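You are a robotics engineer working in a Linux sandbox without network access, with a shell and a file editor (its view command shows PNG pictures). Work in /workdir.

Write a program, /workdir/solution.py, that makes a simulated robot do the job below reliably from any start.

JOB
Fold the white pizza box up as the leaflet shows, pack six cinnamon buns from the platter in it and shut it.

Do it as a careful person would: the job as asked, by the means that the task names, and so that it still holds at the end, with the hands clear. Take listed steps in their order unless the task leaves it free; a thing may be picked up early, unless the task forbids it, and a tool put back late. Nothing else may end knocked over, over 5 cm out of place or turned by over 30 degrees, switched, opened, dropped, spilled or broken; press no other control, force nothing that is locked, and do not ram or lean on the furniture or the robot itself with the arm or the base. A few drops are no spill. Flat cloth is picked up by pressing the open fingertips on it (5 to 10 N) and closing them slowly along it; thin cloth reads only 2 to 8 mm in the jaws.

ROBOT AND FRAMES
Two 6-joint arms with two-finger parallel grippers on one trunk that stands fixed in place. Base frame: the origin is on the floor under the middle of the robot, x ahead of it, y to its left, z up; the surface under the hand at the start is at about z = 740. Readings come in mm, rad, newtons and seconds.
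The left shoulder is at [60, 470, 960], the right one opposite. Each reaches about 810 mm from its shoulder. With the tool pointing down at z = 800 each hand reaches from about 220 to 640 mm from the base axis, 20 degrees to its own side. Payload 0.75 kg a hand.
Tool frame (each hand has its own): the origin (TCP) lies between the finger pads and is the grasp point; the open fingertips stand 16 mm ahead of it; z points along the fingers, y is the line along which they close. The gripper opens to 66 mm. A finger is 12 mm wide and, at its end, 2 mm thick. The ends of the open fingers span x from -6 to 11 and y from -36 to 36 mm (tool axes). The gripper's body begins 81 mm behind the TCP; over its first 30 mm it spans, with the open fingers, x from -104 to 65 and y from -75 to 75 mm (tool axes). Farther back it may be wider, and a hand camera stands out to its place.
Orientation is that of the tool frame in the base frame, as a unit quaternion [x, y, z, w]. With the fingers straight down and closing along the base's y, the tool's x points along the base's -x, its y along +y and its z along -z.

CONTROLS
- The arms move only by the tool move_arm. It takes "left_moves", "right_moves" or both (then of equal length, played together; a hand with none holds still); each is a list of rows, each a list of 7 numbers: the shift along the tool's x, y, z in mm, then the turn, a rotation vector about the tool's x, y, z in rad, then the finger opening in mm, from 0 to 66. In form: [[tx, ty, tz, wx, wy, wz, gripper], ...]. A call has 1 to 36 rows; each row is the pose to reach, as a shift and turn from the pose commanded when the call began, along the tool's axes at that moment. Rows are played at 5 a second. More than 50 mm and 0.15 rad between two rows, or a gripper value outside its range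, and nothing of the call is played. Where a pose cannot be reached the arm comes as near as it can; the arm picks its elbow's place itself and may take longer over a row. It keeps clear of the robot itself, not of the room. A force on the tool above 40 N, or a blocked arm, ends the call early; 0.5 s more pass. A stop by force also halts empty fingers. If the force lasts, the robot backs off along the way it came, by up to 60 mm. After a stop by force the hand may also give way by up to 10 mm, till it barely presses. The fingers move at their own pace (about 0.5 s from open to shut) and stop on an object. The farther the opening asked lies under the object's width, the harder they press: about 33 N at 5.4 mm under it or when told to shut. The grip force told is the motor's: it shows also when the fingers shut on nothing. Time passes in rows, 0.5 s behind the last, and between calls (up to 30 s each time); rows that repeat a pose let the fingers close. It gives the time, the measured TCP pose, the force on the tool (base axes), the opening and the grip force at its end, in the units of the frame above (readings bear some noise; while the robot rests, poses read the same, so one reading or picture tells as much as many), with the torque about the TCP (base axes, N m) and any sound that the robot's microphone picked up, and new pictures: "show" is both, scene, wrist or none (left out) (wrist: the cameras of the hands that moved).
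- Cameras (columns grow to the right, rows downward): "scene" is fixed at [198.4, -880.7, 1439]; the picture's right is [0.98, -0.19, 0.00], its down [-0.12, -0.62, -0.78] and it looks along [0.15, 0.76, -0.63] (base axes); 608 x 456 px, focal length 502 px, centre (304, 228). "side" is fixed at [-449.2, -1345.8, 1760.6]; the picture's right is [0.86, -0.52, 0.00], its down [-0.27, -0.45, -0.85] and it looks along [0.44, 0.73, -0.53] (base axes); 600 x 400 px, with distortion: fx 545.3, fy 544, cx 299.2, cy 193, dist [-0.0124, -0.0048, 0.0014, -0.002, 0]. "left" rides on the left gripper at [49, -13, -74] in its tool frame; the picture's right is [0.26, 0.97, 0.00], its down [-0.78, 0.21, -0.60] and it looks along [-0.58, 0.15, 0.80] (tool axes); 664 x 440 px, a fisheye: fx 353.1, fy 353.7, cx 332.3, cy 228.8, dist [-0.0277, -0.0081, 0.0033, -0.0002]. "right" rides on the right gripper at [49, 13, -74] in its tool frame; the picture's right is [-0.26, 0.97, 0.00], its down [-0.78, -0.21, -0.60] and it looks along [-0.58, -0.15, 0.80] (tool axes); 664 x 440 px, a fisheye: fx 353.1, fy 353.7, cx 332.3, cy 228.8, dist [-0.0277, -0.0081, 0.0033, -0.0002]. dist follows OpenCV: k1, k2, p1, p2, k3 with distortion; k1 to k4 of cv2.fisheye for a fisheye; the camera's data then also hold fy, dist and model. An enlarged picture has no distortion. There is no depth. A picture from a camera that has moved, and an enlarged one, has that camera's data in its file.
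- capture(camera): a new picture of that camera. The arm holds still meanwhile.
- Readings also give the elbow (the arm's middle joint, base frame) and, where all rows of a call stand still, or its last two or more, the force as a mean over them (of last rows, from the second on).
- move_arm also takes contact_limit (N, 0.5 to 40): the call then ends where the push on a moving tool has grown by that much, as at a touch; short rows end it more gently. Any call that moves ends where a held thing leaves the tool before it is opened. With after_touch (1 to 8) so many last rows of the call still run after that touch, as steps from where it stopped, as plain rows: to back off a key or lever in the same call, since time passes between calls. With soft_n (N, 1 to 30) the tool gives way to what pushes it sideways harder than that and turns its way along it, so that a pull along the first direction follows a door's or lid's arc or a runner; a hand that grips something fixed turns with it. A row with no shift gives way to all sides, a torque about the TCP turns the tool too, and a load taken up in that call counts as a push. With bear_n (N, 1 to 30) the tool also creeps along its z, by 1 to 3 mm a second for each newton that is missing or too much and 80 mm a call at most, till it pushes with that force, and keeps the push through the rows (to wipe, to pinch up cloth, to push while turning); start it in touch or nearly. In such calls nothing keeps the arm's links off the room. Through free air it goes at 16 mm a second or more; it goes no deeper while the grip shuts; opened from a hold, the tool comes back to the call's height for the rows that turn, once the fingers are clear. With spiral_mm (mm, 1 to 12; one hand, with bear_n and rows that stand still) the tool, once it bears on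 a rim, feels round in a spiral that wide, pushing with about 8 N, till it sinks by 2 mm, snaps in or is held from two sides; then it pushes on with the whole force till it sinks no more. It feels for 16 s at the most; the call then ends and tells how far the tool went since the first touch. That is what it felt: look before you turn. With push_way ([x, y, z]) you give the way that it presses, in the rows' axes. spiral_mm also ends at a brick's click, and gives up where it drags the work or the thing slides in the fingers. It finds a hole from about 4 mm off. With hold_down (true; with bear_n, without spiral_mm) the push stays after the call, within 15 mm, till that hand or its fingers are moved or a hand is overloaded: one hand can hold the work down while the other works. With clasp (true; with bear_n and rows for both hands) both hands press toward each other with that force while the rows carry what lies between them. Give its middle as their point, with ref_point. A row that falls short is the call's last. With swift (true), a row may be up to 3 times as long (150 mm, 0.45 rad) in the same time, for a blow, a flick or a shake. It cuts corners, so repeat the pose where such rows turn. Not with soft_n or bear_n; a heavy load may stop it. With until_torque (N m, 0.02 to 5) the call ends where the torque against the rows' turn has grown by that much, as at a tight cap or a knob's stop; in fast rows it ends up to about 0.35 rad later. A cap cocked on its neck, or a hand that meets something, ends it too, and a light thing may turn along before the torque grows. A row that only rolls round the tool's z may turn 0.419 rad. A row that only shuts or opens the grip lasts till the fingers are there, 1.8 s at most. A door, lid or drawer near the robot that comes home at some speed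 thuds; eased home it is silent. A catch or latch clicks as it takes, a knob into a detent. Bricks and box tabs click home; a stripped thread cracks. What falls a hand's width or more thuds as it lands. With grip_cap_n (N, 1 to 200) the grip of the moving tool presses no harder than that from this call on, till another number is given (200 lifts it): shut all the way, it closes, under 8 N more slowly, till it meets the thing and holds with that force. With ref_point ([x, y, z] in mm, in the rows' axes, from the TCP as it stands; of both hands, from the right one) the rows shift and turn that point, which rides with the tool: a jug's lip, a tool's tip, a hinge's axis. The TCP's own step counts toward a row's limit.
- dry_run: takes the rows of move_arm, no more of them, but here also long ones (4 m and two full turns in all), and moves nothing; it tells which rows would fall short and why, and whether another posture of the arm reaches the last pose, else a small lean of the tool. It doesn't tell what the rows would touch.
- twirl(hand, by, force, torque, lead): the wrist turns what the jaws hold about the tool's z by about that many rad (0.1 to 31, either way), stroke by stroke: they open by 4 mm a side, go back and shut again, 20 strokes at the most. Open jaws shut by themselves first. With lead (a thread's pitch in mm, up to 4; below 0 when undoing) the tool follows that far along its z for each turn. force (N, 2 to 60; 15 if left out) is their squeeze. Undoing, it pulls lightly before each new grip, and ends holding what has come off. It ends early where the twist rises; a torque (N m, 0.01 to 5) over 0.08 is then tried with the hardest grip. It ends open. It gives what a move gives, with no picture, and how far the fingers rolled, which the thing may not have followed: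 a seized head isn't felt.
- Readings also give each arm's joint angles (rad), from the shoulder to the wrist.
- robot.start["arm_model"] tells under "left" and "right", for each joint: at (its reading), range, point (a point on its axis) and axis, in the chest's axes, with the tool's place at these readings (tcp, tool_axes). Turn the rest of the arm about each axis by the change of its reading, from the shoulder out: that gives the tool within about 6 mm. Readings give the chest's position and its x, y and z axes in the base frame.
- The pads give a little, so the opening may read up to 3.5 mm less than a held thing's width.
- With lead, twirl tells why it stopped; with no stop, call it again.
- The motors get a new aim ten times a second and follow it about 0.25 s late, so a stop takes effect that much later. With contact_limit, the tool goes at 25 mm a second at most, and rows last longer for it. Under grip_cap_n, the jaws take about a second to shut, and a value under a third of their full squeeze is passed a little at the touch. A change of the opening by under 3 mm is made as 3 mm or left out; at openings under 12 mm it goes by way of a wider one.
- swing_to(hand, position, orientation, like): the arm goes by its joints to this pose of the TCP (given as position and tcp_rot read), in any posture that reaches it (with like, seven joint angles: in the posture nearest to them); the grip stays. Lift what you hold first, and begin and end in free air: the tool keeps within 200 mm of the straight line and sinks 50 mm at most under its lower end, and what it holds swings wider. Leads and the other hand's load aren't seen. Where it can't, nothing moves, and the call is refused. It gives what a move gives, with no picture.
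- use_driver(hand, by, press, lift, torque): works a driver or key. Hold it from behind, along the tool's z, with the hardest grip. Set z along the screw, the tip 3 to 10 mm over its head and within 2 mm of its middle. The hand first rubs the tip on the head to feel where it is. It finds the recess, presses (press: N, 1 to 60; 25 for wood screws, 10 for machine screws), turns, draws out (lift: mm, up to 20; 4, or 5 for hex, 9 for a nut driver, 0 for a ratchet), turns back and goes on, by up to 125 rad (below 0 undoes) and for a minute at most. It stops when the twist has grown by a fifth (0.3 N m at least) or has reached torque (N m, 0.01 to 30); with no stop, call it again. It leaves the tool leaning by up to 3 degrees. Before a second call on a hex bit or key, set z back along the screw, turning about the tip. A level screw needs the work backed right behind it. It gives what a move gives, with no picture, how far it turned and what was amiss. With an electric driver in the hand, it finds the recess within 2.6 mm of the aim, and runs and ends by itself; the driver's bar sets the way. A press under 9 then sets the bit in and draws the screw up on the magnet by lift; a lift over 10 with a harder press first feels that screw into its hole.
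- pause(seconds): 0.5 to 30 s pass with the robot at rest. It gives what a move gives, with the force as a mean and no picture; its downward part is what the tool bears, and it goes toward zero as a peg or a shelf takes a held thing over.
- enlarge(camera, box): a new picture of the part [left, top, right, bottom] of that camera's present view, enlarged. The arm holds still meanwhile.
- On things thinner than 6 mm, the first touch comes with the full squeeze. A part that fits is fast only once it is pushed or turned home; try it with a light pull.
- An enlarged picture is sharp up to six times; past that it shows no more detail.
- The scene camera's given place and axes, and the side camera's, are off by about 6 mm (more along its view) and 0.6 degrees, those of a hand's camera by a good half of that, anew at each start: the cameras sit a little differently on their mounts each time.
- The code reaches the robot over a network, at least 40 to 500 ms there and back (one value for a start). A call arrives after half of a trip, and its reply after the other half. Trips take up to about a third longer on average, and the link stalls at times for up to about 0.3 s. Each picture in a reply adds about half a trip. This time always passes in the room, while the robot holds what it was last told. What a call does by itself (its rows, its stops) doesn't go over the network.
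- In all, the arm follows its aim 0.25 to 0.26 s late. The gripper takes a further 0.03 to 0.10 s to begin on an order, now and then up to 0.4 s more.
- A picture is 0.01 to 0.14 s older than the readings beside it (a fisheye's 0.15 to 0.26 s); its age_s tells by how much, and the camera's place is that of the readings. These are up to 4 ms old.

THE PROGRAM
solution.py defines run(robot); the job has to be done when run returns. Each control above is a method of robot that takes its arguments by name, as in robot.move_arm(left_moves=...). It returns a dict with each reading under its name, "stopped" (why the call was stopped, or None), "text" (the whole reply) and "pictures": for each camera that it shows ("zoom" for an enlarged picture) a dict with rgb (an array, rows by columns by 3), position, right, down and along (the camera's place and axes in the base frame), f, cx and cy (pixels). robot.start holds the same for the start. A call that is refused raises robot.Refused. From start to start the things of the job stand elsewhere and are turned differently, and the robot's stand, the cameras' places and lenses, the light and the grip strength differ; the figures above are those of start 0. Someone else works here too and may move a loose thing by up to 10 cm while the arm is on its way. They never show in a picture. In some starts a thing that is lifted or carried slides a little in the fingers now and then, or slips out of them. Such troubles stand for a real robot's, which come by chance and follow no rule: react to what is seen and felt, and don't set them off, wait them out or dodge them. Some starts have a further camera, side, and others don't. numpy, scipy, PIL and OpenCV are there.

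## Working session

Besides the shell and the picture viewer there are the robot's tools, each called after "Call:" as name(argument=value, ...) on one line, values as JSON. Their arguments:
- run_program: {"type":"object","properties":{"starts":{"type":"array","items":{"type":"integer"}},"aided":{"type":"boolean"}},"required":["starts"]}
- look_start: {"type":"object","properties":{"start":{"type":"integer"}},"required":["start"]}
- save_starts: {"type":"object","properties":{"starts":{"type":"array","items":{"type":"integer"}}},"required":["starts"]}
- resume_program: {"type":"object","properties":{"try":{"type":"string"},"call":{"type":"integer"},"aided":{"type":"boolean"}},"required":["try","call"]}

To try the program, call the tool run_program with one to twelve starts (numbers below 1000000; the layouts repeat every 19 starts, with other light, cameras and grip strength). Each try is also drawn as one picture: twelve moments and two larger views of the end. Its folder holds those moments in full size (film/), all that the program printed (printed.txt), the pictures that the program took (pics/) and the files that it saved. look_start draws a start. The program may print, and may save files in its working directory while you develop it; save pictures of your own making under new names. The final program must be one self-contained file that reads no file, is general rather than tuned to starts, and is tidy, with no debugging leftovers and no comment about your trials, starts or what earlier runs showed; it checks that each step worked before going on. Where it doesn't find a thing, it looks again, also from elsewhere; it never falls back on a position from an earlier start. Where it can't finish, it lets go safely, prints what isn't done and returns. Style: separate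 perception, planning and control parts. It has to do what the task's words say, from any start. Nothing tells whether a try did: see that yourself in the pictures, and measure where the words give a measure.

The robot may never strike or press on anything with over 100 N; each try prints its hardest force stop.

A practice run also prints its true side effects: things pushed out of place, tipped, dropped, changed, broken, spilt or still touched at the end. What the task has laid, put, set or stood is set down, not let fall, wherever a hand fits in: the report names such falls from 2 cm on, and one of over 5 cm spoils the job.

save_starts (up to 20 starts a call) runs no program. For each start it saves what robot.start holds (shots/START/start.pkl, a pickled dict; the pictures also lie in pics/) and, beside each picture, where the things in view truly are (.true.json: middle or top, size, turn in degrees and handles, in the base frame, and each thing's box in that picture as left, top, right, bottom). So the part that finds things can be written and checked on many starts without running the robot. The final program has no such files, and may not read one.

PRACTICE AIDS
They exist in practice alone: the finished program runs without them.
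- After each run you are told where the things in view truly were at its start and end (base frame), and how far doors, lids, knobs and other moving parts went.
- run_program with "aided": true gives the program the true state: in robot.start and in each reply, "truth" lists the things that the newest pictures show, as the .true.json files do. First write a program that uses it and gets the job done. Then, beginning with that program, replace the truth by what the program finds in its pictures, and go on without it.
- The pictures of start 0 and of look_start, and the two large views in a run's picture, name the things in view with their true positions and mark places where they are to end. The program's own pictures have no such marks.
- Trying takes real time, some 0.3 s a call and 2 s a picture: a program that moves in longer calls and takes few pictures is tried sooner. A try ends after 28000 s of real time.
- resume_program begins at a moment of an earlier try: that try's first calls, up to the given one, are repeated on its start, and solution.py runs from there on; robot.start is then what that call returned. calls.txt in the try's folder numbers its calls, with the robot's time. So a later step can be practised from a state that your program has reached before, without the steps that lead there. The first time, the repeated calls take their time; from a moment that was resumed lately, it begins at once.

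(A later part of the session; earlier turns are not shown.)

```bash
cd /workdir && cat src/e_job.py
```

```text
# ======================================================================================
# The job
# ======================================================================================

PARKED = {"left": pose([300, 280, 1040], DOWN), "right": pose([310, -540, 1040], DOWN)}
BUN_VIEWS = ((-30, 300), (-75, 280), (-110, 330), (0, 420))     # yaws and heights; the fingers hide some of each view


class Job:
    def __init__(self, robot):
        self.robot, self.left, self.right = robot, Arm(robot, "left"), Arm(robot, "right")
        self.left.other, self.right.other = self.right, self.left
        self.box, self.frame, self.room = Box(0, 0, 0), None, None

    def steps(self):
        ears, back_ears = [Ear("right"), Ear("left")], [BackEar("right"), BackEar("left")]
        return [("find the blank", self.survey),
                ("clear the blank", self.clear_blank),
                ("fold the sides up", lambda: self.each(self.fold, SIDES, self.poses_of(*ears))),
                ("turn the front ears in", lambda: self.each(self.fold_front_ear, ears)),
                ("crease the inner wall", lambda: self.fold(ROLL)),
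                ("crease the front wall", lambda: self.fold(FRONT_WALL)),
                ("square the sides", self.square_sides),
                ("lock the front wall", self.lock_front_wall),
                ("turn the back ears in", lambda: self.each(self.fold_back_ear, back_ears)),
                ("fold the lid's wings", lambda: self.each(self.fold, WINGS)),
                ("fold the lid's flap", lambda: self.fold(FLAP)),
                ("raise the back wall", self.raise_back_wall),
                ("pack the buns", self.pack),
                ("shut the lid", self.shut)]

    def persist(self, step):
        """Do a step, and begin it anew if a hand is stopped on the way."""
        for _ in range(3):
            try:
                return step()
            except Stopped as stop:
                why = stop
                self.retire()
        raise Failed(f"a hand was stopped again and again ({why})")

    def retire(self):
        """Let go, and take both hands away from the work, the higher one first."""
        for arm in sorted((self.left, self.right), key=lambda arm: -arm.pose[2, 3]):
            with contextlib.suppress(Stopped):
                arm.grip(min(OPEN, arm.gap + 16))
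                self.park(arm)

    # ---- Looking

    def park(self, arm):
        lift_clear(arm, 200)
        arm.travel(PARKED[arm.side], OPEN)

    def stand_by(self, arm):
        lift_clear(arm)
        arm.travel(pose([300, 150, 930], rot_z(-30) @ DOWN))

    def fixed_pictures(self):
        for camera in ("scene", "side"):
            if camera in self.robot.start["pictures"]:
                yield Picture(self.robot.capture(camera=camera)["pictures"][camera])

    def survey(self):
        """Find the blank, calibrate both arms on it, and map what else stands on the table."""
        self.park(self.left)
        for attempt in range(4):
            pictures = itertools.chain(self.fixed_pictures(), [self.right.picture()])
            self.box = max((find_blank(picture, self.box) for picture in pictures), key=lambda found: found[1])[0]
            shots = {arm: [] for arm in (self.left, self.right)}
            for arm, other in ((self.right, self.left), (self.left, self.right)):
                for view in calibration_views(arm, self.box):
                    arm.travel(view, OPEN)
                    shots[arm].append(arm.capture())
                self.park(arm)
            if self.calibrate_on(shots):
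                pictures = [arm.picture(*shot) for arm in shots for shot in shots[arm]]
                self.room = Room(standing_things(pictures, self.box), self.look_for_platter())
                return
        raise Failed("the flat blank was not found")

    def calibrate_on(self, shots):
        sightings = []
        for arm in shots:
            for data, joints in shots[arm]:
                picture = arm.picture(data, joints)
                covariance = sight_blank(picture, self.box)
                if covariance is not None:
                    sightings.append((arm, joints, np.linalg.inv(self.box.frame) @ picture.place, covariance))
        if any(sum(sighting[0] is arm for sighting in sightings) < 4 for arm in shots):
            return False
        fingers = {arm: sight_fingers([data for data, _ in shots[arm]], arm.given_mount, arm.gap) for arm in shots}
        self.box, misfits = calibrate(list(shots), sightings, fingers, self.box)
        self.frame = self.box.frame
        return misfits.max() < 4

    def look_for_platter(self):
        for x, y in ((300, 130), (380, 130), (320, 240), (330, 30)):
            self.left.travel(pose([x, y, 1030], DOWN), OPEN)
            platter = find_platter(self.left.picture())
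            if platter is not None:
                return platter
        raise Failed("the platter was not found")

    def hover(self, arm, spot=(0, -20, 0), yaw=None, height=290, ahead=14):
        """Bring a hand's camera over a spot of the box."""
        yaw = (90 if arm is self.right else -60) if yaw is None else yaw
        lift_clear(arm)
        arm.travel(view_pose(arm, carry(self.box.frame, spot), rot_z(yaw) @ DOWN, height, ahead), OPEN)

    def look(self, arm, worked=()):
        """Bring the box up to date from where the hand is, or else from farther off. Returns the picture."""
        picture = arm.picture()
        found = track_box(picture, self.box, worked)
        spot = self.box.moved(0, 0, 0).corners(worked or ["base"]).mean(0) * [0.7, 0.7, 0]
        for share, yaw, height in ((1, None, 320), (0, None, 420), (1, 0, 380), (0, 40 if arm is self.right else -100, 380)):
            if found is None:
                self.hover(arm, share * spot, yaw, height, 20)
                picture = arm.picture()
                found = (track_box(picture, self.box, worked, 40, 12)
                         or track_box(picture, search_place(picture, self.box, PANELS, 120, 24, 12), worked)
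                         or track_box(picture, find_blank(picture, self.box)[0], worked, 40, 12))
        if found is None:
            raise Failed("the box was lost from sight")
        self.box, self.frame = found
        return picture

    # ---- Placing the box

    @contextlib.contextmanager
    def working(self, arm):
        """However a move at the box ends, the hand comes clear of it."""
        with contextlib.suppress(Stopped):
            yield
        lift_clear(arm)

    def poses_of(self, *parts):
        return [(self.right, tool) for part in parts for tool in part.key_poses()]

    def make_room(self, hands, later=()):
        """Slide the box until the hands' poses are within reach and clear of everything. True if it was moved."""
        for attempt in range(5):
            if self.room.margin(self.box, hands) > 5:
                break
            movers = [(None, DRAG)] + [(side, handle(side)) for side in ("left side", "right side")
                                       if self.box.angles[side] > 60
                                       and self.room.margin(self.box, [(self.right, handle(side))]) > -3]
            options = [(*self.room.best_place(self.box, hands, (self.right, tool), bool(side), later), side)
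                       for side, tool in movers]
            goal, _, side = max(options, key=lambda option: option[1] + 3 * bool(option[2]))
            shift = np.array([goal.x - self.box.x, goal.y - self.box.y])
            if np.linalg.norm(shift) < 4 and abs(goal.yaw - self.box.yaw) < 2:
                break
            with self.working(self.right):
                if side:
                    slide_by_side(self.right, side, self.frame, goal.frame)
                else:
                    drag(self.right, self.frame, shift)
            self.box = goal
            self.hover(self.right)
            self.look(self.right)
        if self.room.margin(self.box, hands) < -12:
            raise Failed("there is no room to work on the box")
        return attempt > 0

    # ---- Folding

    def look_at_crease(self, crease, worked=()):
        """From beyond its edge, a flap's angle shows best."""
        arm, spot = self.right, carry(self.frame @ crease.frame, [-70, 0, 0])
        lift_clear(arm)
        arm.travel(view_pose(arm, spot, (self.frame @ crease.hand(0, 0, 0))[:3, :3], 280, 16), OPEN)
        self.look(arm, worked)

    def fold(self, crease, later=()):
        """Work a crease until its flap stays up."""
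        arm, folded_over, hovering = self.right, 0, False
        for _ in range(10):
            if crease.angle(self.box) > crease.goal - 3 * max(0, folded_over - 1):
                return
            if self.make_room(self.poses_of(crease), later) or not hovering:
                self.look_at_crease(crease)
            pinch = Pinch(arm, self.frame, crease, self.box)
            with self.working(arm):
                arm.travel(raised(pinch.hand(pinch.tilt, pinch.gap), 75), pinch.gap)
                pinch.run()
            self.look_at_crease(crease, [crease.name])
            folded_over, hovering = folded_over + pinch.folds_over, True
        raise Failed(f"the {crease.name} would not stay up")

    def fold_front_ear(self, ear, later):
        arm = self.right
        for attempt in range(6):
            if self.box.angles[ear.name] > 74 - 2 * attempt:
                return
            self.make_room(self.poses_of(ear), later)
            self.hover(arm, ear.middle, 0, 230)
            self.look(arm)
            with self.working(arm):
                sweep_ear(arm, self.frame, ear)
            self.hover(arm, ear.middle, 0, 230)
            self.look(arm, [ear.name])
        raise Failed(f"the {ear.name} would not stay in")

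    def fold_back_ear(self, ear, later):
        for _ in range(3):
            self.make_room([(self.left, ear.HOLD)] + self.poses_of(ear), later)
            self.hover(self.right, (0, -60, 0), 0)
            self.look(self.right)
            with self.working(self.left), self.working(self.right):
                hold_down(self.left, self.frame @ ear.HOLD)
                sweep_back_ear(self.right, self.frame, ear)
            self.stand_by(self.left)
            self.box = self.box.bent({ear.name: 88.0})
            self.hover(self.right, (0, -60, 0), 0)
            self.look(self.right, [ear.name])
            if self.box.angles[ear.name] > 83:
                return
        raise Failed(f"the {ear.name} would not stay in")

    def each(self, step, parts, later=()):
        """Do a step for a pair of parts, first for the one at which there is more room."""
        first, second = sorted(parts, key=lambda part: -self.room.margin(self.box, self.poses_of(part)))
        step(first, self.poses_of(second) + list(later))
        step(second, later)

    def square_sides(self):
        for side in SIDES:
            self.make_room([(self.right, handle(side.name))])
            self.hover(self.right)
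            self.look(self.right)
            with self.working(self.right):
                square_side(self.right, side.name, self.frame)
            self.box = self.box.bent({side.name: max(self.box.angles[side.name], 82)})

    def lock_front_wall(self):
        left, right = self.left, self.right
        for _ in range(4):
            self.make_room(RollOver.key_poses(left, right))
            self.hover(right)
            self.look(right)
            clicked = False
            with self.working(left), self.working(right):
                hold_down(right, self.frame @ RollOver.HOLD, 10)
                left.travel(view_pose(left, carry(self.box.frame, [0, 110, 0]), rot_z(-70) @ DOWN, 240, 30), OPEN)
                self.look(left)
                clicked = WallLock(left, right, self.frame).run(self.box.angles["front wall"])
            self.stand_by(left)
            self.box = self.box.bent(LOCKED if clicked else RollOver.SPRUNG)
            self.hover(right, (0, 20, 0), None, 320, 18)
            self.look(right, ["front wall"])
            if self.box.angles["front wall"] > 80:
                self.box = self.box.bent(LOCKED)
                return
        raise Failed("the front wall would not lock")

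    def look_at_lid(self):
        self.hover(self.right, (0, -150, 0), 0, 400)
        self.look(self.right, ["back wall"])
        return self.box.angles["back wall"] + 0.75 * self.box.angles["lid"]

    def raise_back_wall(self):
        for _ in range(3):
            self.make_room(Lid.key_poses(self.left, self.right) + [(self.left, tool) for tool in Packing.key_poses()])
            self.hover(self.right, (0, -150, 0), 0)
            self.look(self.right)
            with self.working(self.left):
                hold_front_wall(self.left, self.frame)
                with contextlib.suppress(Stopped):
                    raise_lid(self.right, self.frame, self.box.angles["lid flap"])
                lift_clear(self.right, 260)
            self.box = self.box.bent({"back wall": 35.0, "lid": 3.0})
            if self.look_at_lid() > 20:
                return
        raise Failed("the back wall would not stay up")

    # ---- The buns

    def buns_in(self, picture):
        """The buns that a picture shows on the platter, on the card and on the table, as points under their middles."""
        found = []
        for floor in (PLATTER_TOP, TABLE + CARD / 2):
            buns = find_buns(picture, floor, picture.centre_on(floor), 280)
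            on_platter = platter_holds(self.room.platter, buns)
            found += [[*bun, floor] for bun in buns[on_platter == (floor == PLATTER_TOP)]]
        return np.reshape(found, (-1, 3))

    def loose_buns(self, expected=1):
        """The buns on and about the platter, from as many views as it takes to see the expected number."""
        loose = np.empty((0, 3))
        for yaw, height in BUN_VIEWS:
            lift_clear(self.left)
            self.left.travel(view_pose(self.left, self.room.platter[:3, 3], rot_z(yaw) @ DOWN, height, 22), OPEN)
            buns = self.buns_in(self.left.picture())
            loose = merge_buns(loose, buns[(buns[:, 2] == PLATTER_TOP) | ~self.box.is_near(buns, 0)])
            if len(loose) >= expected:
                break
        return loose

    def packed_buns(self, expected):
        """The (u, v) of the buns in the box, from as many views as it takes to see the expected number."""
        packed = np.empty((0, 2))
        for yaw, height in BUN_VIEWS:
            self.hover(self.left, (0, 0, 0), yaw, height, 24)
            buns = self.buns_in(self.look(self.left))
            buns = carry(np.linalg.inv(self.frame), buns)[:, :2]
            packed = merge_buns(packed, buns[np.all(abs(buns) < (HALF_WIDTH, HALF_DEPTH), 1)])
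            if len(packed) >= expected:
                break
        return packed

    def close_in_on(self, bun, buns):
        """Bring the left hand before one of the buns and aim from there. Returns the grasp and its lean, or None."""
        yaw, lean = Packing.grasp(self.left, bun, buns[np.any(buns != bun, 1), :2])
        lift_clear(self.left)
        self.left.travel(Packing.hand(bun, yaw, lean) @ pose([0, 0, -110]), OPEN)
        for seen in self.buns_in(self.left.picture()):
            if np.linalg.norm(seen - bun) < 22:
                return Packing.hand(seen, yaw, lean), lean
        return None

    def stray_buns(self):
        for yaw in (90, 20):
            self.hover(self.right, (0, 20, 0), yaw, 340)
            buns = self.buns_in(self.look(self.right))
            strays = buns[(buns[:, 2] < PLATTER_TOP) & self.box.is_near(buns, 60)]
            if len(strays):
                break
        return strays

    def clear_blank(self):
        """Put any bun that lies on the blank, or close to it, back on the platter."""
        arm = self.left
        for _ in range(6):
            strays = self.stray_buns()
            if not len(strays):
                return
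            self.park(self.right)
            others = self.loose_buns(BUNS - len(strays))[:, :2]
            spot = Packing.free_spot(self.room.platter, others)
            aimed = self.close_in_on(strays[0], strays)
            if aimed:
                with self.working(arm):
                    move_bun(arm, aimed[0], Packing.hand(spot, *Packing.grasp(arm, spot, others, [aimed[1]])))
            self.park(arm)
        raise Failed("the blank could not be cleared")

    def pack(self):
        arm, expected = self.left, 0
        self.park(self.right)
        with contextlib.suppress(Failed):
            self.room.set_platter(self.look_for_platter())
        for _ in range(2 * BUNS + 3):
            packed = self.packed_buns(expected)
            if len(packed) >= BUNS:
                return
            loose, expected = self.loose_buns(), len(packed) + 1
            if not len(loose):
                raise Failed(f"only {len(packed)} buns were found")
            aimed = self.close_in_on(Packing.first_bun(arm, loose), loose)
            if aimed:
                with self.working(arm):
                    move_bun(arm, aimed[0], Packing.next_place(arm, self.frame, packed, aimed[1]))
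        raise Failed("the buns would not go into the box")

    # ---- Shutting

    def face_front_wall(self, yaw=-95, lean=12):
        """Bring the left hand's camera before the box, where the lid is never in its way."""
        lift_clear(self.left)
        self.left.travel(view_pose(self.left, self.box.frame[:3, 3], rot_x(-lean) @ rot_z(yaw) @ DOWN, 300, 22), OPEN)

    def is_shut(self):
        for view in ((-100, 20), (-80, 5)):
            self.face_front_wall(*view)
            self.left.wait(3)
            picture = self.left.picture()
            found = track_box(picture, self.box.bent(Lid.SHUT), ["lid"])
            if found and not self.box.is_near(self.buns_in(picture), 0).any():
                self.box = found[0]
                return self.box.angles["back wall"] + self.box.angles["lid"] > 172
        self.box = self.box.bent(Lid.SPRUNG)
        return False

    def shut(self):
        for _ in range(4):
            self.face_front_wall()
            self.look(self.left, ["back wall"])
            left_frame, slope = self.frame, self.look_at_lid()
            shutting = Shutting(self.left, self.right, left_frame, self.frame)
            with self.working(self.left):
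                with contextlib.suppress(Stopped):
                    if slope > 140 or shutting.tuck(slope):
                        shutting.press_home()
                lift_clear(self.right, 260)
            if self.is_shut():
                return
        raise Failed("the lid would not stay shut")


def run(robot):
    job = Job(robot)
    steps = job.steps()
    try:
        while steps:
            job.persist(steps[0][1])
            print("Done:", steps.pop(0)[0])
    except (Failed, robot.Refused) as why:
        print(f"Not done: {', '.join(name for name, _ in steps)}; {why}")
    job.retire()
```

```bash
cd /workdir && cat dev/h.py dev/S dev/G dev/ed.py dev/vv.py dev/t_look.py dev/t_plan.py
```

```text
"""dev harness: logging proxy + checkpoints around final.py"""
import sys,pickle,time,traceback,os
sys.path.insert(0,'/workdir/dev')
import final
from final import *
np.set_printoptions(suppress=True,precision=1,linewidth=170)
LOG=open('log.txt','w')
def log(*a): print(*a,file=LOG,flush=True)
def short(n): return ''.join(w[0] for w in n.split())
def angles(r):
    o=[]
    for t in r.get('truth') or []:
        n=t['name']
        if n=='white pizza box': o.append('[%.0f %.0f %.0f %.0f t%s]'%(*t['centre'],(t['yaw']%360)-180,t['tilt']))
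        elif 'now' in t and abs(t['now'])>1.5: o.append('%s %.0f'%(short(n[16:]),t['now']))
    return ' '.join(o[:1]+sorted(o[1:]))
def show(b): return None if b is None else '[%.1f %.1f %.1f] '%(b.x,b.y,b.yaw)+' '.join(sorted('%s %.0f'%(short(n),a) for n,a in b.angles.items() if abs(a)>1.5))
class Proxy:
    verbose=False
    def __init__(s,robot,n=0):
        Proxy.me=s;s._r=robot;s.n=n;s.start=robot.start;s.Refused=robot.Refused;s.last=robot.start;s.known={};s.note(robot.start)
    def note(s,r):
        s.last=r; s.t=r.get('t',getattr(s,'t',0))
        for t in r.get('truth') or []:
            if t['name']=='white pizza box': s.known['box']=t
            elif 'now' in t: s.known[t['name'][16:]]=t['now']
    def truth(s):
        t=s.known['box']; return Box(t['centre'][0],t['centre'][1],t['yaw']%360-180,{h:s.known.get(h,0.) for h in HINGES})
    def __getattr__(s,k):
        f=getattr(s._r,k)
        def g(**kw):
            s.n+=1; r=f(**kw); s.note(r)
            snd=[l for l in r['text'].split('\n') if 'ound' in l or 'heard' in l]
            if k=='move_arm' and (s.verbose or r['stopped'] or snd):
                h='left' if 'left_moves' in kw else 'right'
                log('  .',s.n,h[0],'t%.0f'%r['t'],'F%.0f,%.0f,%.0f'%tuple(r[h+'_force']),'g',r[h+'_finger_gap'],r[h+'_grasp_force'],(r['stopped'] or '')[:100],snd or '',angles(r))
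            return r
        return g
def tips(A):
    T=A.pose;g=A.gap/2
    return 'h%.1f,%.1f'%tuple((T@[TIP_X,y,16,1])[2]-740 for y in (-g,g))
def st(A,tag=''):
    r=A.reading; log(tag,A.side[0],'t%.0f'%r['t'],'e%.0f,%.0f,%.0f'%tuple(A.pose[:3,3]-A.goal[:3,3]),'F%.0f,%.0f,%.0f'%tuple(r[A.side+'_force']),'g',A.gap,r[A.side+'_grasp_force'],angles(r))
SC={}
def zoom(robot,X,half=110,cam='scene'):
    if cam not in SC: SC[cam]=robot.capture(camera=cam)['pictures'][cam]
    p=SC[cam]
    d=np.array(X)-p['position']; z=d@p['along']; q=np.array([p['f']*(d@p['right'])/z+p['cx'],p['f']*(d@p['down'])/z+p['cy']]); w=half*p['f']/z
    H,W=p['rgb'].shape[:2]; q=np.clip(q,[w,w*.75],[W-w,H-w*.75])
    r=robot.enlarge(camera=cam,box=[int(q[0]-w),int(q[1]-w*.75),int(q[0]+w),int(q[1]+w*.75)]); log('   zoom',angles(r)); return r
class P(pickle.Pickler):
    def persistent_id(s,o): return 'robot' if isinstance(o,Proxy) else None
def stages(robot,init,L,stop=None):
    t=robot.start.get('t',0); robot=Proxy(robot)
    key=lambda r:'/workdir/dev/ck/%.1f_%.1f_%.1f.pkl'%(r['t'],r['right_position'][0],r['left_position'][0])
    if t>0.5:
        import glob; num=lambda f:np.array(f.split('/')[-1][:-4].split('_'),float); f=min(glob.glob('/workdir/dev/ck/*_*.pkl'),key=lambda f:abs(num(f)-num(key(robot.start)))@[3,1,1])
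        u=pickle.Unpickler(open(f,'rb')); u.persistent_load=lambda _:robot
        J,robot.n,robot.known,last=u.load(); i=[n for n,_ in L].index(last)+1
    else: J=init(robot); i=0
    for name,f in L[i:]:
        log('==',name); t0=time.time()
        try: f(J)
        except Exception:
            log(''.join(traceback.format_exc().splitlines(True)[-7:])); zoom(robot,robot.truth().frame[:3,3],220); return
        r=robot.pause(seconds=0.5)
        P(open(key(r),'wb')).dump((J,robot.n,robot.known,name)); log('CKPT',name,'call',robot.n,'t%.0f'%r['t'],'real %.0f'%(time.time()-t0),angles(r))
        if name==stop: break
def spy():
    """log what the job sees beside the truth"""
    def wrap(cls,name,after=None,before=None):
        f=getattr(cls,name)
        def g(*a,**k):
            if before: before(*a,**k)
            r=f(*a,**k)
            if after: after(r,*a,**k)
            return r
        setattr(cls,name,g)
    def looked(r,J,arm,*a,**k):
        T=J.robot.truth(); b=J.box; seen={t['name'][16:] for t in J.robot.last.get('truth') or []}
        d=' '.join('%s %.0f/%.0f'%(short(n),b.angles[n],T.angles[n]) for n in HINGES if n in seen and (abs(b.angles[n]-T.angles[n])>3.5 or (a and n in a[0])))
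        if not a and max(abs(b.x-T.x),abs(b.y-T.y))<6 and all(abs(b.angles[n]-T.angles[n])<7 for n in HINGES if n in seen): return
        log('look',J.robot.n,arm.side[0],'t%.0f'%J.robot.t,'[%.0f %.0f %.0f] d%.0f,%.0f,%.0f'%(T.x,T.y,T.yaw,b.x-T.x,b.y-T.y,b.yaw-T.yaw),'z%.1f a%.1f,%.1f'%(J.frame[2,3]-740,*np.degrees(J.frame[2,:2])),d)
    wrap(Job,'look',looked)
    def tb(r,picture,box,*a):
        R=Proxy.me; f='look%04d.pkl'%R.n
        if r is None: log('   LOST',R.n)
        if not os.path.exists(f): pickle.dump((picture.data,picture.place,picture.fingers,box,a,R.truth()),open(f,'wb'))
    wrap(final,'track_box',tb)
    def pic(r,s,data,place=None,fingers=()): s.data=data; s.fingers=fingers
    wrap(Picture,'__init__',pic)
    wrap(final,'drag',before=lambda arm,f,sh:log('drag',sh))
    wrap(final,'slide_by_side',before=lambda arm,side,f,g:log('slide',side,g[:2,3],'%.0f'%np.degrees(np.arctan2(g[1,0],g[0,0]))))
    wrap(final,'touch_down',lambda r,arm,*a,**k:log('   down','e%.1f,%.1f,%.1f'%tuple(arm.pose[:3,3]-arm.goal[:3,3]),'F%.0f'%arm.reading[arm.side+'_force'][2],tips(arm)))
    wrap(Pinch,'let_go',before=lambda s:log('   top tilt %.0f g %.0f'%(s.tilt,s.arm.gap),' '.join('%s %.0f'%(short(n),s.arm.robot.known.get(n,-99)) for n in [s.crease.name])))
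    rh=Arm.rest_here
    def rest(s):
        if hasattr(s,'aim') and s.error()>8: log('   rezero',s.side[0],'%.0f,%.0f,%.0f'%tuple(s.pose[:3,3]-s.goal[:3,3]))
        rh(s)
    Arm.rest_here=rest
    pl=Arm.play
    def play(s,poses,grips=None,push=(0,0,0),**k):
        pl(s,poses,grips,push,**k)
        if np.shape(push)==(7,3): st(s,'   pressed')
    Arm.play=play
    def tbuns(J): return np.reshape([t['centre']+[t['tilt']] for t in J.robot.last.get('truth') or [] if t['name']=='cinnamon bun'],(-1,4))
    def buns(r,J,picture):
        T=tbuns(J); o=[]
        for b in r:
            d=T[:,:2]-b[:2]; k=np.linalg.norm(d,axis=1).argmin() if len(T) else None
            o.append('?%.0f,%.0f'%tuple(b[:2]) if k is None or np.linalg.norm(d[k])>20 else '%.0f,%.0f'%tuple(-d[k]))
        o=['%d/%d'%(len(r),len(T))]+[x for x in o if x[0]=='?' or np.hypot(*map(float,x.split(',')))>8]+['TILT%.0f,%.0f,%.0f,t%.0f'%tuple(t) for t in T if t[3]>5]
        if len(o)>1: log('  buns',J.robot.n,'t%.0f'%J.robot.t,*o)
        pickle.dump((picture.data,picture.place,picture.fingers,T),open('buns%03d.pkl'%J.robot.n,'wb'))
    wrap(Job,'buns_in',buns)
    wrap(final,'move_bun',lambda r,arm,*a:st(arm,'  moved %s'%r))
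    wrap(final,'holds_bun',lambda r,arm:st(arm,'  grip'))
    wrap(Job,'packed_buns',lambda r,*a:log('packed',*['%.0f,%.0f'%tuple(b) for b in r]))
    wrap(Job,'retire',before=lambda J:log('RETIRE'))
    for cls,names in ((WallLock,('stand_up','square_sides','roll','seat')),(Shutting,('swing_over','bend_flap','tuck','press_home'))):
        for n in names: wrap(cls,n,lambda r,s,*a,n=n:st(s.left,'  %s %s'%(n,r)))
    wrap(Job,'is_shut',lambda r,J:log('is_shut',r,'%.0f+%.0f'%(J.box.angles['back wall'],J.box.angles['lid']),angles(J.robot.last)))
    wrap(final,'raise_lid',lambda r,arm,*a:st(arm,'  raised'))
    wrap(final,'calibrate',lambda r,arms,*a:log('cal',show(r[0]),r[1],*[np.degrees(A.offsets) for A in arms]))

NAMES='survey clear sides ears roll fw square lock bears wings flap lid pack shut'.split()
def whole(robot,stop=None,pre={}):
    def one(J,k):
        if NAMES[k] in pre: pre[NAMES[k]](J)
        J.persist(J.steps()[k][1])
    stages(robot,Job,[(n,lambda J,k=k:one(J,k)) for k,n in enumerate(NAMES)]+[('end',Job.retire)],stop)
#!/usr/bin/env python3
import sys,glob,re
runs=sorted(glob.glob('/workdir/runs/%03d_*'%int(sys.argv[1] if sys.argv[1:] else sorted(glob.glob('/workdir/runs/*'))[-1][14:17])))
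for d in runs:
    L=open(d+'/log.txt').read().split('\n'); o=[]; n=0; ev=[]
    for l in L:
        if l.startswith('look') or l.startswith('  moved'): n+=1
        if l.startswith('  .'):
            w=l.split(); ev.append(w[1]+w[2]+':'+('click' if 'click' in l else 'left' if 'left the tool' in l else 'thud' if 'thud' in l else w[4] if 'force' in l else ' '.join(w[8:12])))
        if 'LOST' in l or 'RETIRE' in l or 'TILT' in l or 'rezero' in l: ev.append(l.strip()[:28])
        if l.startswith('CKPT'): w=l.split(); o.append('%s@%s(%d%s)'%(w[1],w[3],n,''.join(' '+e for e in ev))); n=0; ev=[]; last=l
        if re.match(r'\S*(Failed|Error|Stopped|Refused)',l): o.append('\n   !! (%d) %s %s'%(n,' '.join(ev),l[:200]))
    print(d[14:],*o,'\n   ',[l for l in L if l][-1][:170])
#!/bin/bash
# dev/G RUN_START STAGE [tail]: the log of one stage
d=$(ls -d /workdir/runs/$(printf %03d ${1%_*})_start${1#*_})
awk -v s="== $2" '$0==s{p=1;next} /^== /{p=0} p' $d/log.txt | sed -E 's/fw (89|90) //; s/iw 9[0-9] //; s/[lr]fe (89|90) //g; s/ wt 8[0-9]( |$)/ /; s/[lr]s (89|90) ?//g; s/wt [89][0-9]\/8[0-9]//; s/iw [89][0-9]\/9[0-9]//; s/ 741 / /; s/ t0\]/]/; s/ z-?0\.[0-9] a-?0\.[0-9],-?0\.[0-9]//' | grep -v '^ *[~^]*$' | grep -v '^  File\|^    [a-z]' | tail -n ${3:-60} | cut -c1-${4:-140}
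def sub(p,*pairs):
    p='/workdir/'+p; s=open(p).read()
    for a,b in pairs:
        assert s.count(a)==1,(p,a,s.count(a)); s=s.replace(a,b)
    open(p,'w').write(s)
def between(p,a,b,new):
    p='/workdir/'+p; s=open(p).read(); i=s.index(a); j=s.index(b,i) if b else len(s)
    open(p,'w').write(s[:i]+new+s[j:])
import sys,pickle,glob,time; sys.path.insert(0,'/workdir/dev')
from v import *
ims=[]
for f in sys.argv[1:]:
    r,n=f.split(':'); a,b=r.split('_'); t,im=replay(glob.glob('/workdir/runs/%03d_start%s/lo*%s.pkl'%(int(a),b,n))[0]); print(t); ims.append(im)
if len(ims)%2 and len(ims)>1: ims.append(ims[0]*0)
Image.fromarray(np.vstack([np.hstack(ims[i:i+2]) for i in range(0,len(ims),2)])).save('/tmp/m.png')
"""regression on saved looks: python3 dev/t_look.py [run prefixes]"""
import os; os.environ['OMP_NUM_THREADS']=os.environ['OPENBLAS_NUM_THREADS']='1'
import sys,pickle,glob,time; sys.path.insert(0,'/workdir/dev')
from final import *
from multiprocessing import Pool
cv2.setNumThreads(1)
short=lambda n:''.join(w[0] for w in n.split())
def items(pre):
    for d in sorted(d for p in pre for d in glob.glob('/workdir/runs/%s*'%p)):
        fs=sorted(glob.glob(d+'/lo[os]*.pkl'),key=os.path.getmtime); last=None
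        looks=sorted(glob.glob(d+'/look*.pkl'))
        for f in fs: yield d[14:].replace('_start','_'),f
def one(it):
    tag,f=it; data,place,fingers,box,a,T=pickle.load(open(f,'rb'))
    if T is None:
        best=None
        for g in glob.glob(os.path.dirname(f)+'/look*.pkl'):
            x=pickle.load(open(g,'rb')); s=sum(abs(x[3].angles[k]-box.angles[k]) for k in HINGES)
            if best is None or s<best[0]: best=(s,x[5])
        T=best[1] if best and best[0]<1e-6 else None
    if len(a)>1: return None
    p=Picture(data,place,fingers); t=time.time(); r=track_box(p,box,*a); t=time.time()-t
    return tag,os.path.basename(f)[2:-4].replace('ok',''),r and r[0],T,a[0] if a else (),t,'R' if p.pixels(carry(place,[[0,0,100]]))[0,0]<0 else '',r and r[1]
if __name__=='__main__':
    with Pool(2) as P: R=[r for r in P.map(one,list(items(sys.argv[1:] or ['078']))) if r]
    bad=0; errs=[]
    for tag in sorted({r[0] for r in R}):
        rs=[r for r in R if r[0]==tag]; D=np.array([[r[2].x-r[3].x,r[2].y-r[3].y] for r in rs if r[2] and r[3]]); med=np.median(D,0) if len(D) else 0; o=[]
        for _,n,b,T,w,t,_,F in rs:
            if b is None: o.append(n+':LOST'); continue
            if T is None: o.append(n+':ok?[%.0f %.0f]'%(b.x,b.y)); continue
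            d=np.array([b.x-T.x,b.y-T.y])-med; e=['d%.0f,%.0f'%tuple(d)] if np.linalg.norm(d)>4.5 else []
            ang=lambda B,k:B.angles[k]+(B.angles['wall top'] if k=='inner wall' else 0)
            e+=['%s %.0f/%.0f'%(short(k),ang(b,k),ang(T,k)) for k in w if abs(ang(b,k)-ang(T,k))>5]; errs+=[ang(b,k)-ang(T,k) for k in w]
            if e: o.append(n+':'+' '.join(e))
        bad+=len(o)
        if o: print(tag,len(rs),' | '.join(o))
    print('bad',bad,'of',len(R),'median angle err %.1f'%np.median(np.abs(errs)),'time %.1f'%np.mean([r[5] for r in R]))
import sys,pickle,time,json,glob; sys.path.insert(0,'/workdir/dev')
import final
from final import *
np.set_printoptions(suppress=True,precision=0)
class A:
    def __init__(s,side): s.kinematics=Kinematics(side); s.side=side
R,L=A('right'),A('left')
sel=[int(a) for a in sys.argv[1:]]
out={}
for s,(m,box,pl) in pickle.load(open('/workdir/dev/obs.pkl','rb')).items():
    if sel and s not in sel: continue
    J=Job.__new__(Job); J.left,J.right=L,R; J.box=Box(box.x,box.y,box.yaw); J.frame=J.box.frame; J.room=Room(m,pl); o=['%d [%.0f %.0f %.0f]'%(s,box.x,box.y,box.yaw)]; t=time.time()
    J.hover=J.look=lambda *a,**k:None
    final.lift_clear=lambda *a:None
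    final.drag=lambda *a:o.append('>d'); final.slide_by_side=lambda a,sd,*b:o.append('>'+sd[0])
    def mr(hands,tag,later=()):
        try:
            if J.make_room(hands,later): o[-1]+='%.0f,%.0f,%.0f'%(J.box.x,J.box.y,J.box.yaw)
        except Failed: o.append('FAIL')
        mg=J.room.margin(J.box,hands); o.append(tag+(':%.0f'%mg if mg<5 else ''))
    def step(tag,ang,extra=[]):
        def f(p,later=()): mr(extra+J.poses_of(p),p.name[0]+tag,later); J.box=J.box.bent({p.name:ang})
        return f
    ears=[Ear('right'),Ear('left')]
    J.each(step('s',80),SIDES,J.poses_of(*ears)); J.each(step('e',73),ears)
    mr(J.poses_of(ROLL),'roll'); J.box=J.box.bent({'wall top':17,'inner wall':70}); mr(J.poses_of(FRONT_WALL),'fw'); J.box=J.box.bent({'front wall':20})
    mr(RollOver.key_poses(L,R),'lock'); J.box=J.box.bent(LOCKED)
    J.each(step('b',87,[(L,BackEar.HOLD)]),[BackEar('right'),BackEar('left')]); J.each(step('w',88),WINGS); mr(J.poses_of(FLAP),'flap'); J.box=J.box.bent({'lid flap':42})
    mr(Lid.key_poses(L,R)+[(L,t) for t in Packing.key_poses()],'lid')
    out[s]=(J.box,pl)
    print(*o,'%.0fs'%(time.time()-t),flush=True)
if not sel: pickle.dump(out,open('/tmp/plan.pkl','wb'))
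```

```bash
cd /workdir && dev/G 80_7 pack 60 170; sed -n '1090,1112p' runs/080_start7/calls.txt | cut -c1-200
```

```text
  buns 995 t1586 5/6 7,5
packed
  grip l t1602 e-1,-0,-2 F0,0,-8 g 42.9 3.5 [319 -95 5] lf 41 
  moved None l t1610 e1,-2,3 F-5,9,2 g 53.9 0.1 [319 -96 5] bw 26 lbe 86 rbe 86 
packed 59,-40
  grip l t1630 e-0,-2,0 F1,1,-6 g 43.8 3.1 [319 -96 5] lf 41 
  moved None l t1638 e1,-1,1 F-9,18,4 g 53.8 0.1 [319 -96 5] bw 26 lbe 86 rbe 86 
packed -56,-36 60,-40
  grip l t1660 e0,-0,-1 F0,0,-6 g 43.8 2.3 [319 -96 5] 
  moved None l t1668 e1,-2,-1 F4,-8,1 g 53.9 0.0 [319 -96 5] bw 26 lbe 85 rbe 86 
   rezero l 1,-1,9
packed -56,-36 3,-39 60,-39
   rezero l -1,1,-11
  buns 1066 t1680 3/6 6,-6
  grip l t1691 e-1,0,-0 F1,0,-7 g 41.3 5.1 [319 -96 5] lbe 85 
  moved None l t1698 e-1,2,-1 F-1,4,0 g 54.2 0.1 [319 -96 5] bw 26 lbe 85 
  buns 1083 t1703 5/6 6,6
packed -56,-36 4,-41 53,30 59,-40
  grip l t1720 e1,1,2 F0,0,-7 g 43.5 2.8 [319 -96 5] lf 41 
   rezero l -8,17,-37
   LOST 1108
   rezero l -2,-1,8
look 1112 l t1744 [303 -148 17] d-4,11,-1 z1.2 a0.0,-0.1 wt 86/79 iw 94/100
  buns 1112 t1744 4/6 TILT248,-144,755,t180
   rezero l 1,1,-8
  buns 1115 t1748 4/6 TILT248,-144,755,t180
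  buns 1118 t1753 6/6 TILT248,-144,755,t180
packed 54,19 4,-55 61,-53 -59,-43 -56,14
  buns 1121 t1758 2/6 -1,-9 TILT248,-144,755,t180
  buns 1124 t1760 1/6 TILT248,-144,755,t180
  grip l t1771 e1,-3,-0 F1,-0,-6 g 43.5 2.5 [303 -148 17] iw 100 lbe 85 lf 41 wt 79
  moved None l t1779 e-1,-1,-0 F-0,0,1 g 54.4 0.1 [299 -152 17] iw 100 lbe 85 wt 79
  buns 1141 t1783 5/6 TILT241,-150,755,t180
  buns 1144 t1787 5/6 2,-8 1,-8 TILT241,-150,755,t180
packed 4,35 -56,-40 62,29 -54,12 61,-39 3,-45
CKPT pack call 1145 t1789 real 301 [299 -152 17] iw 100 lf 41 wt 79
1090 1711.2 s move_arm
1091 1712.2 s move_arm
1092 1713.2 s move_arm
1093 1714.2 s move_arm
1094 1715.5 s move_arm
1095 1718.1 s move_arm
1096 1719.5 s move_arm
1097 1722.4 s move_arm
1098 1723.9 s move_arm
1099 1724.9 s move_arm
1100 1726.4 s move_arm
1101 1727.3 s move_arm
1102 1729.2 s move_arm
1103 1730.6 s move_arm
1104 1732.0 s move_arm
1105 1733.2 s move_arm
1106 1734.1 s move_arm
1107 1737.5 s move_arm
1108 1737.6 s capture
1109 1741.2 s move_arm
1110 1742.9 s move_arm
1111 1743.9 s move_arm
1112 1744.0 s capture
```

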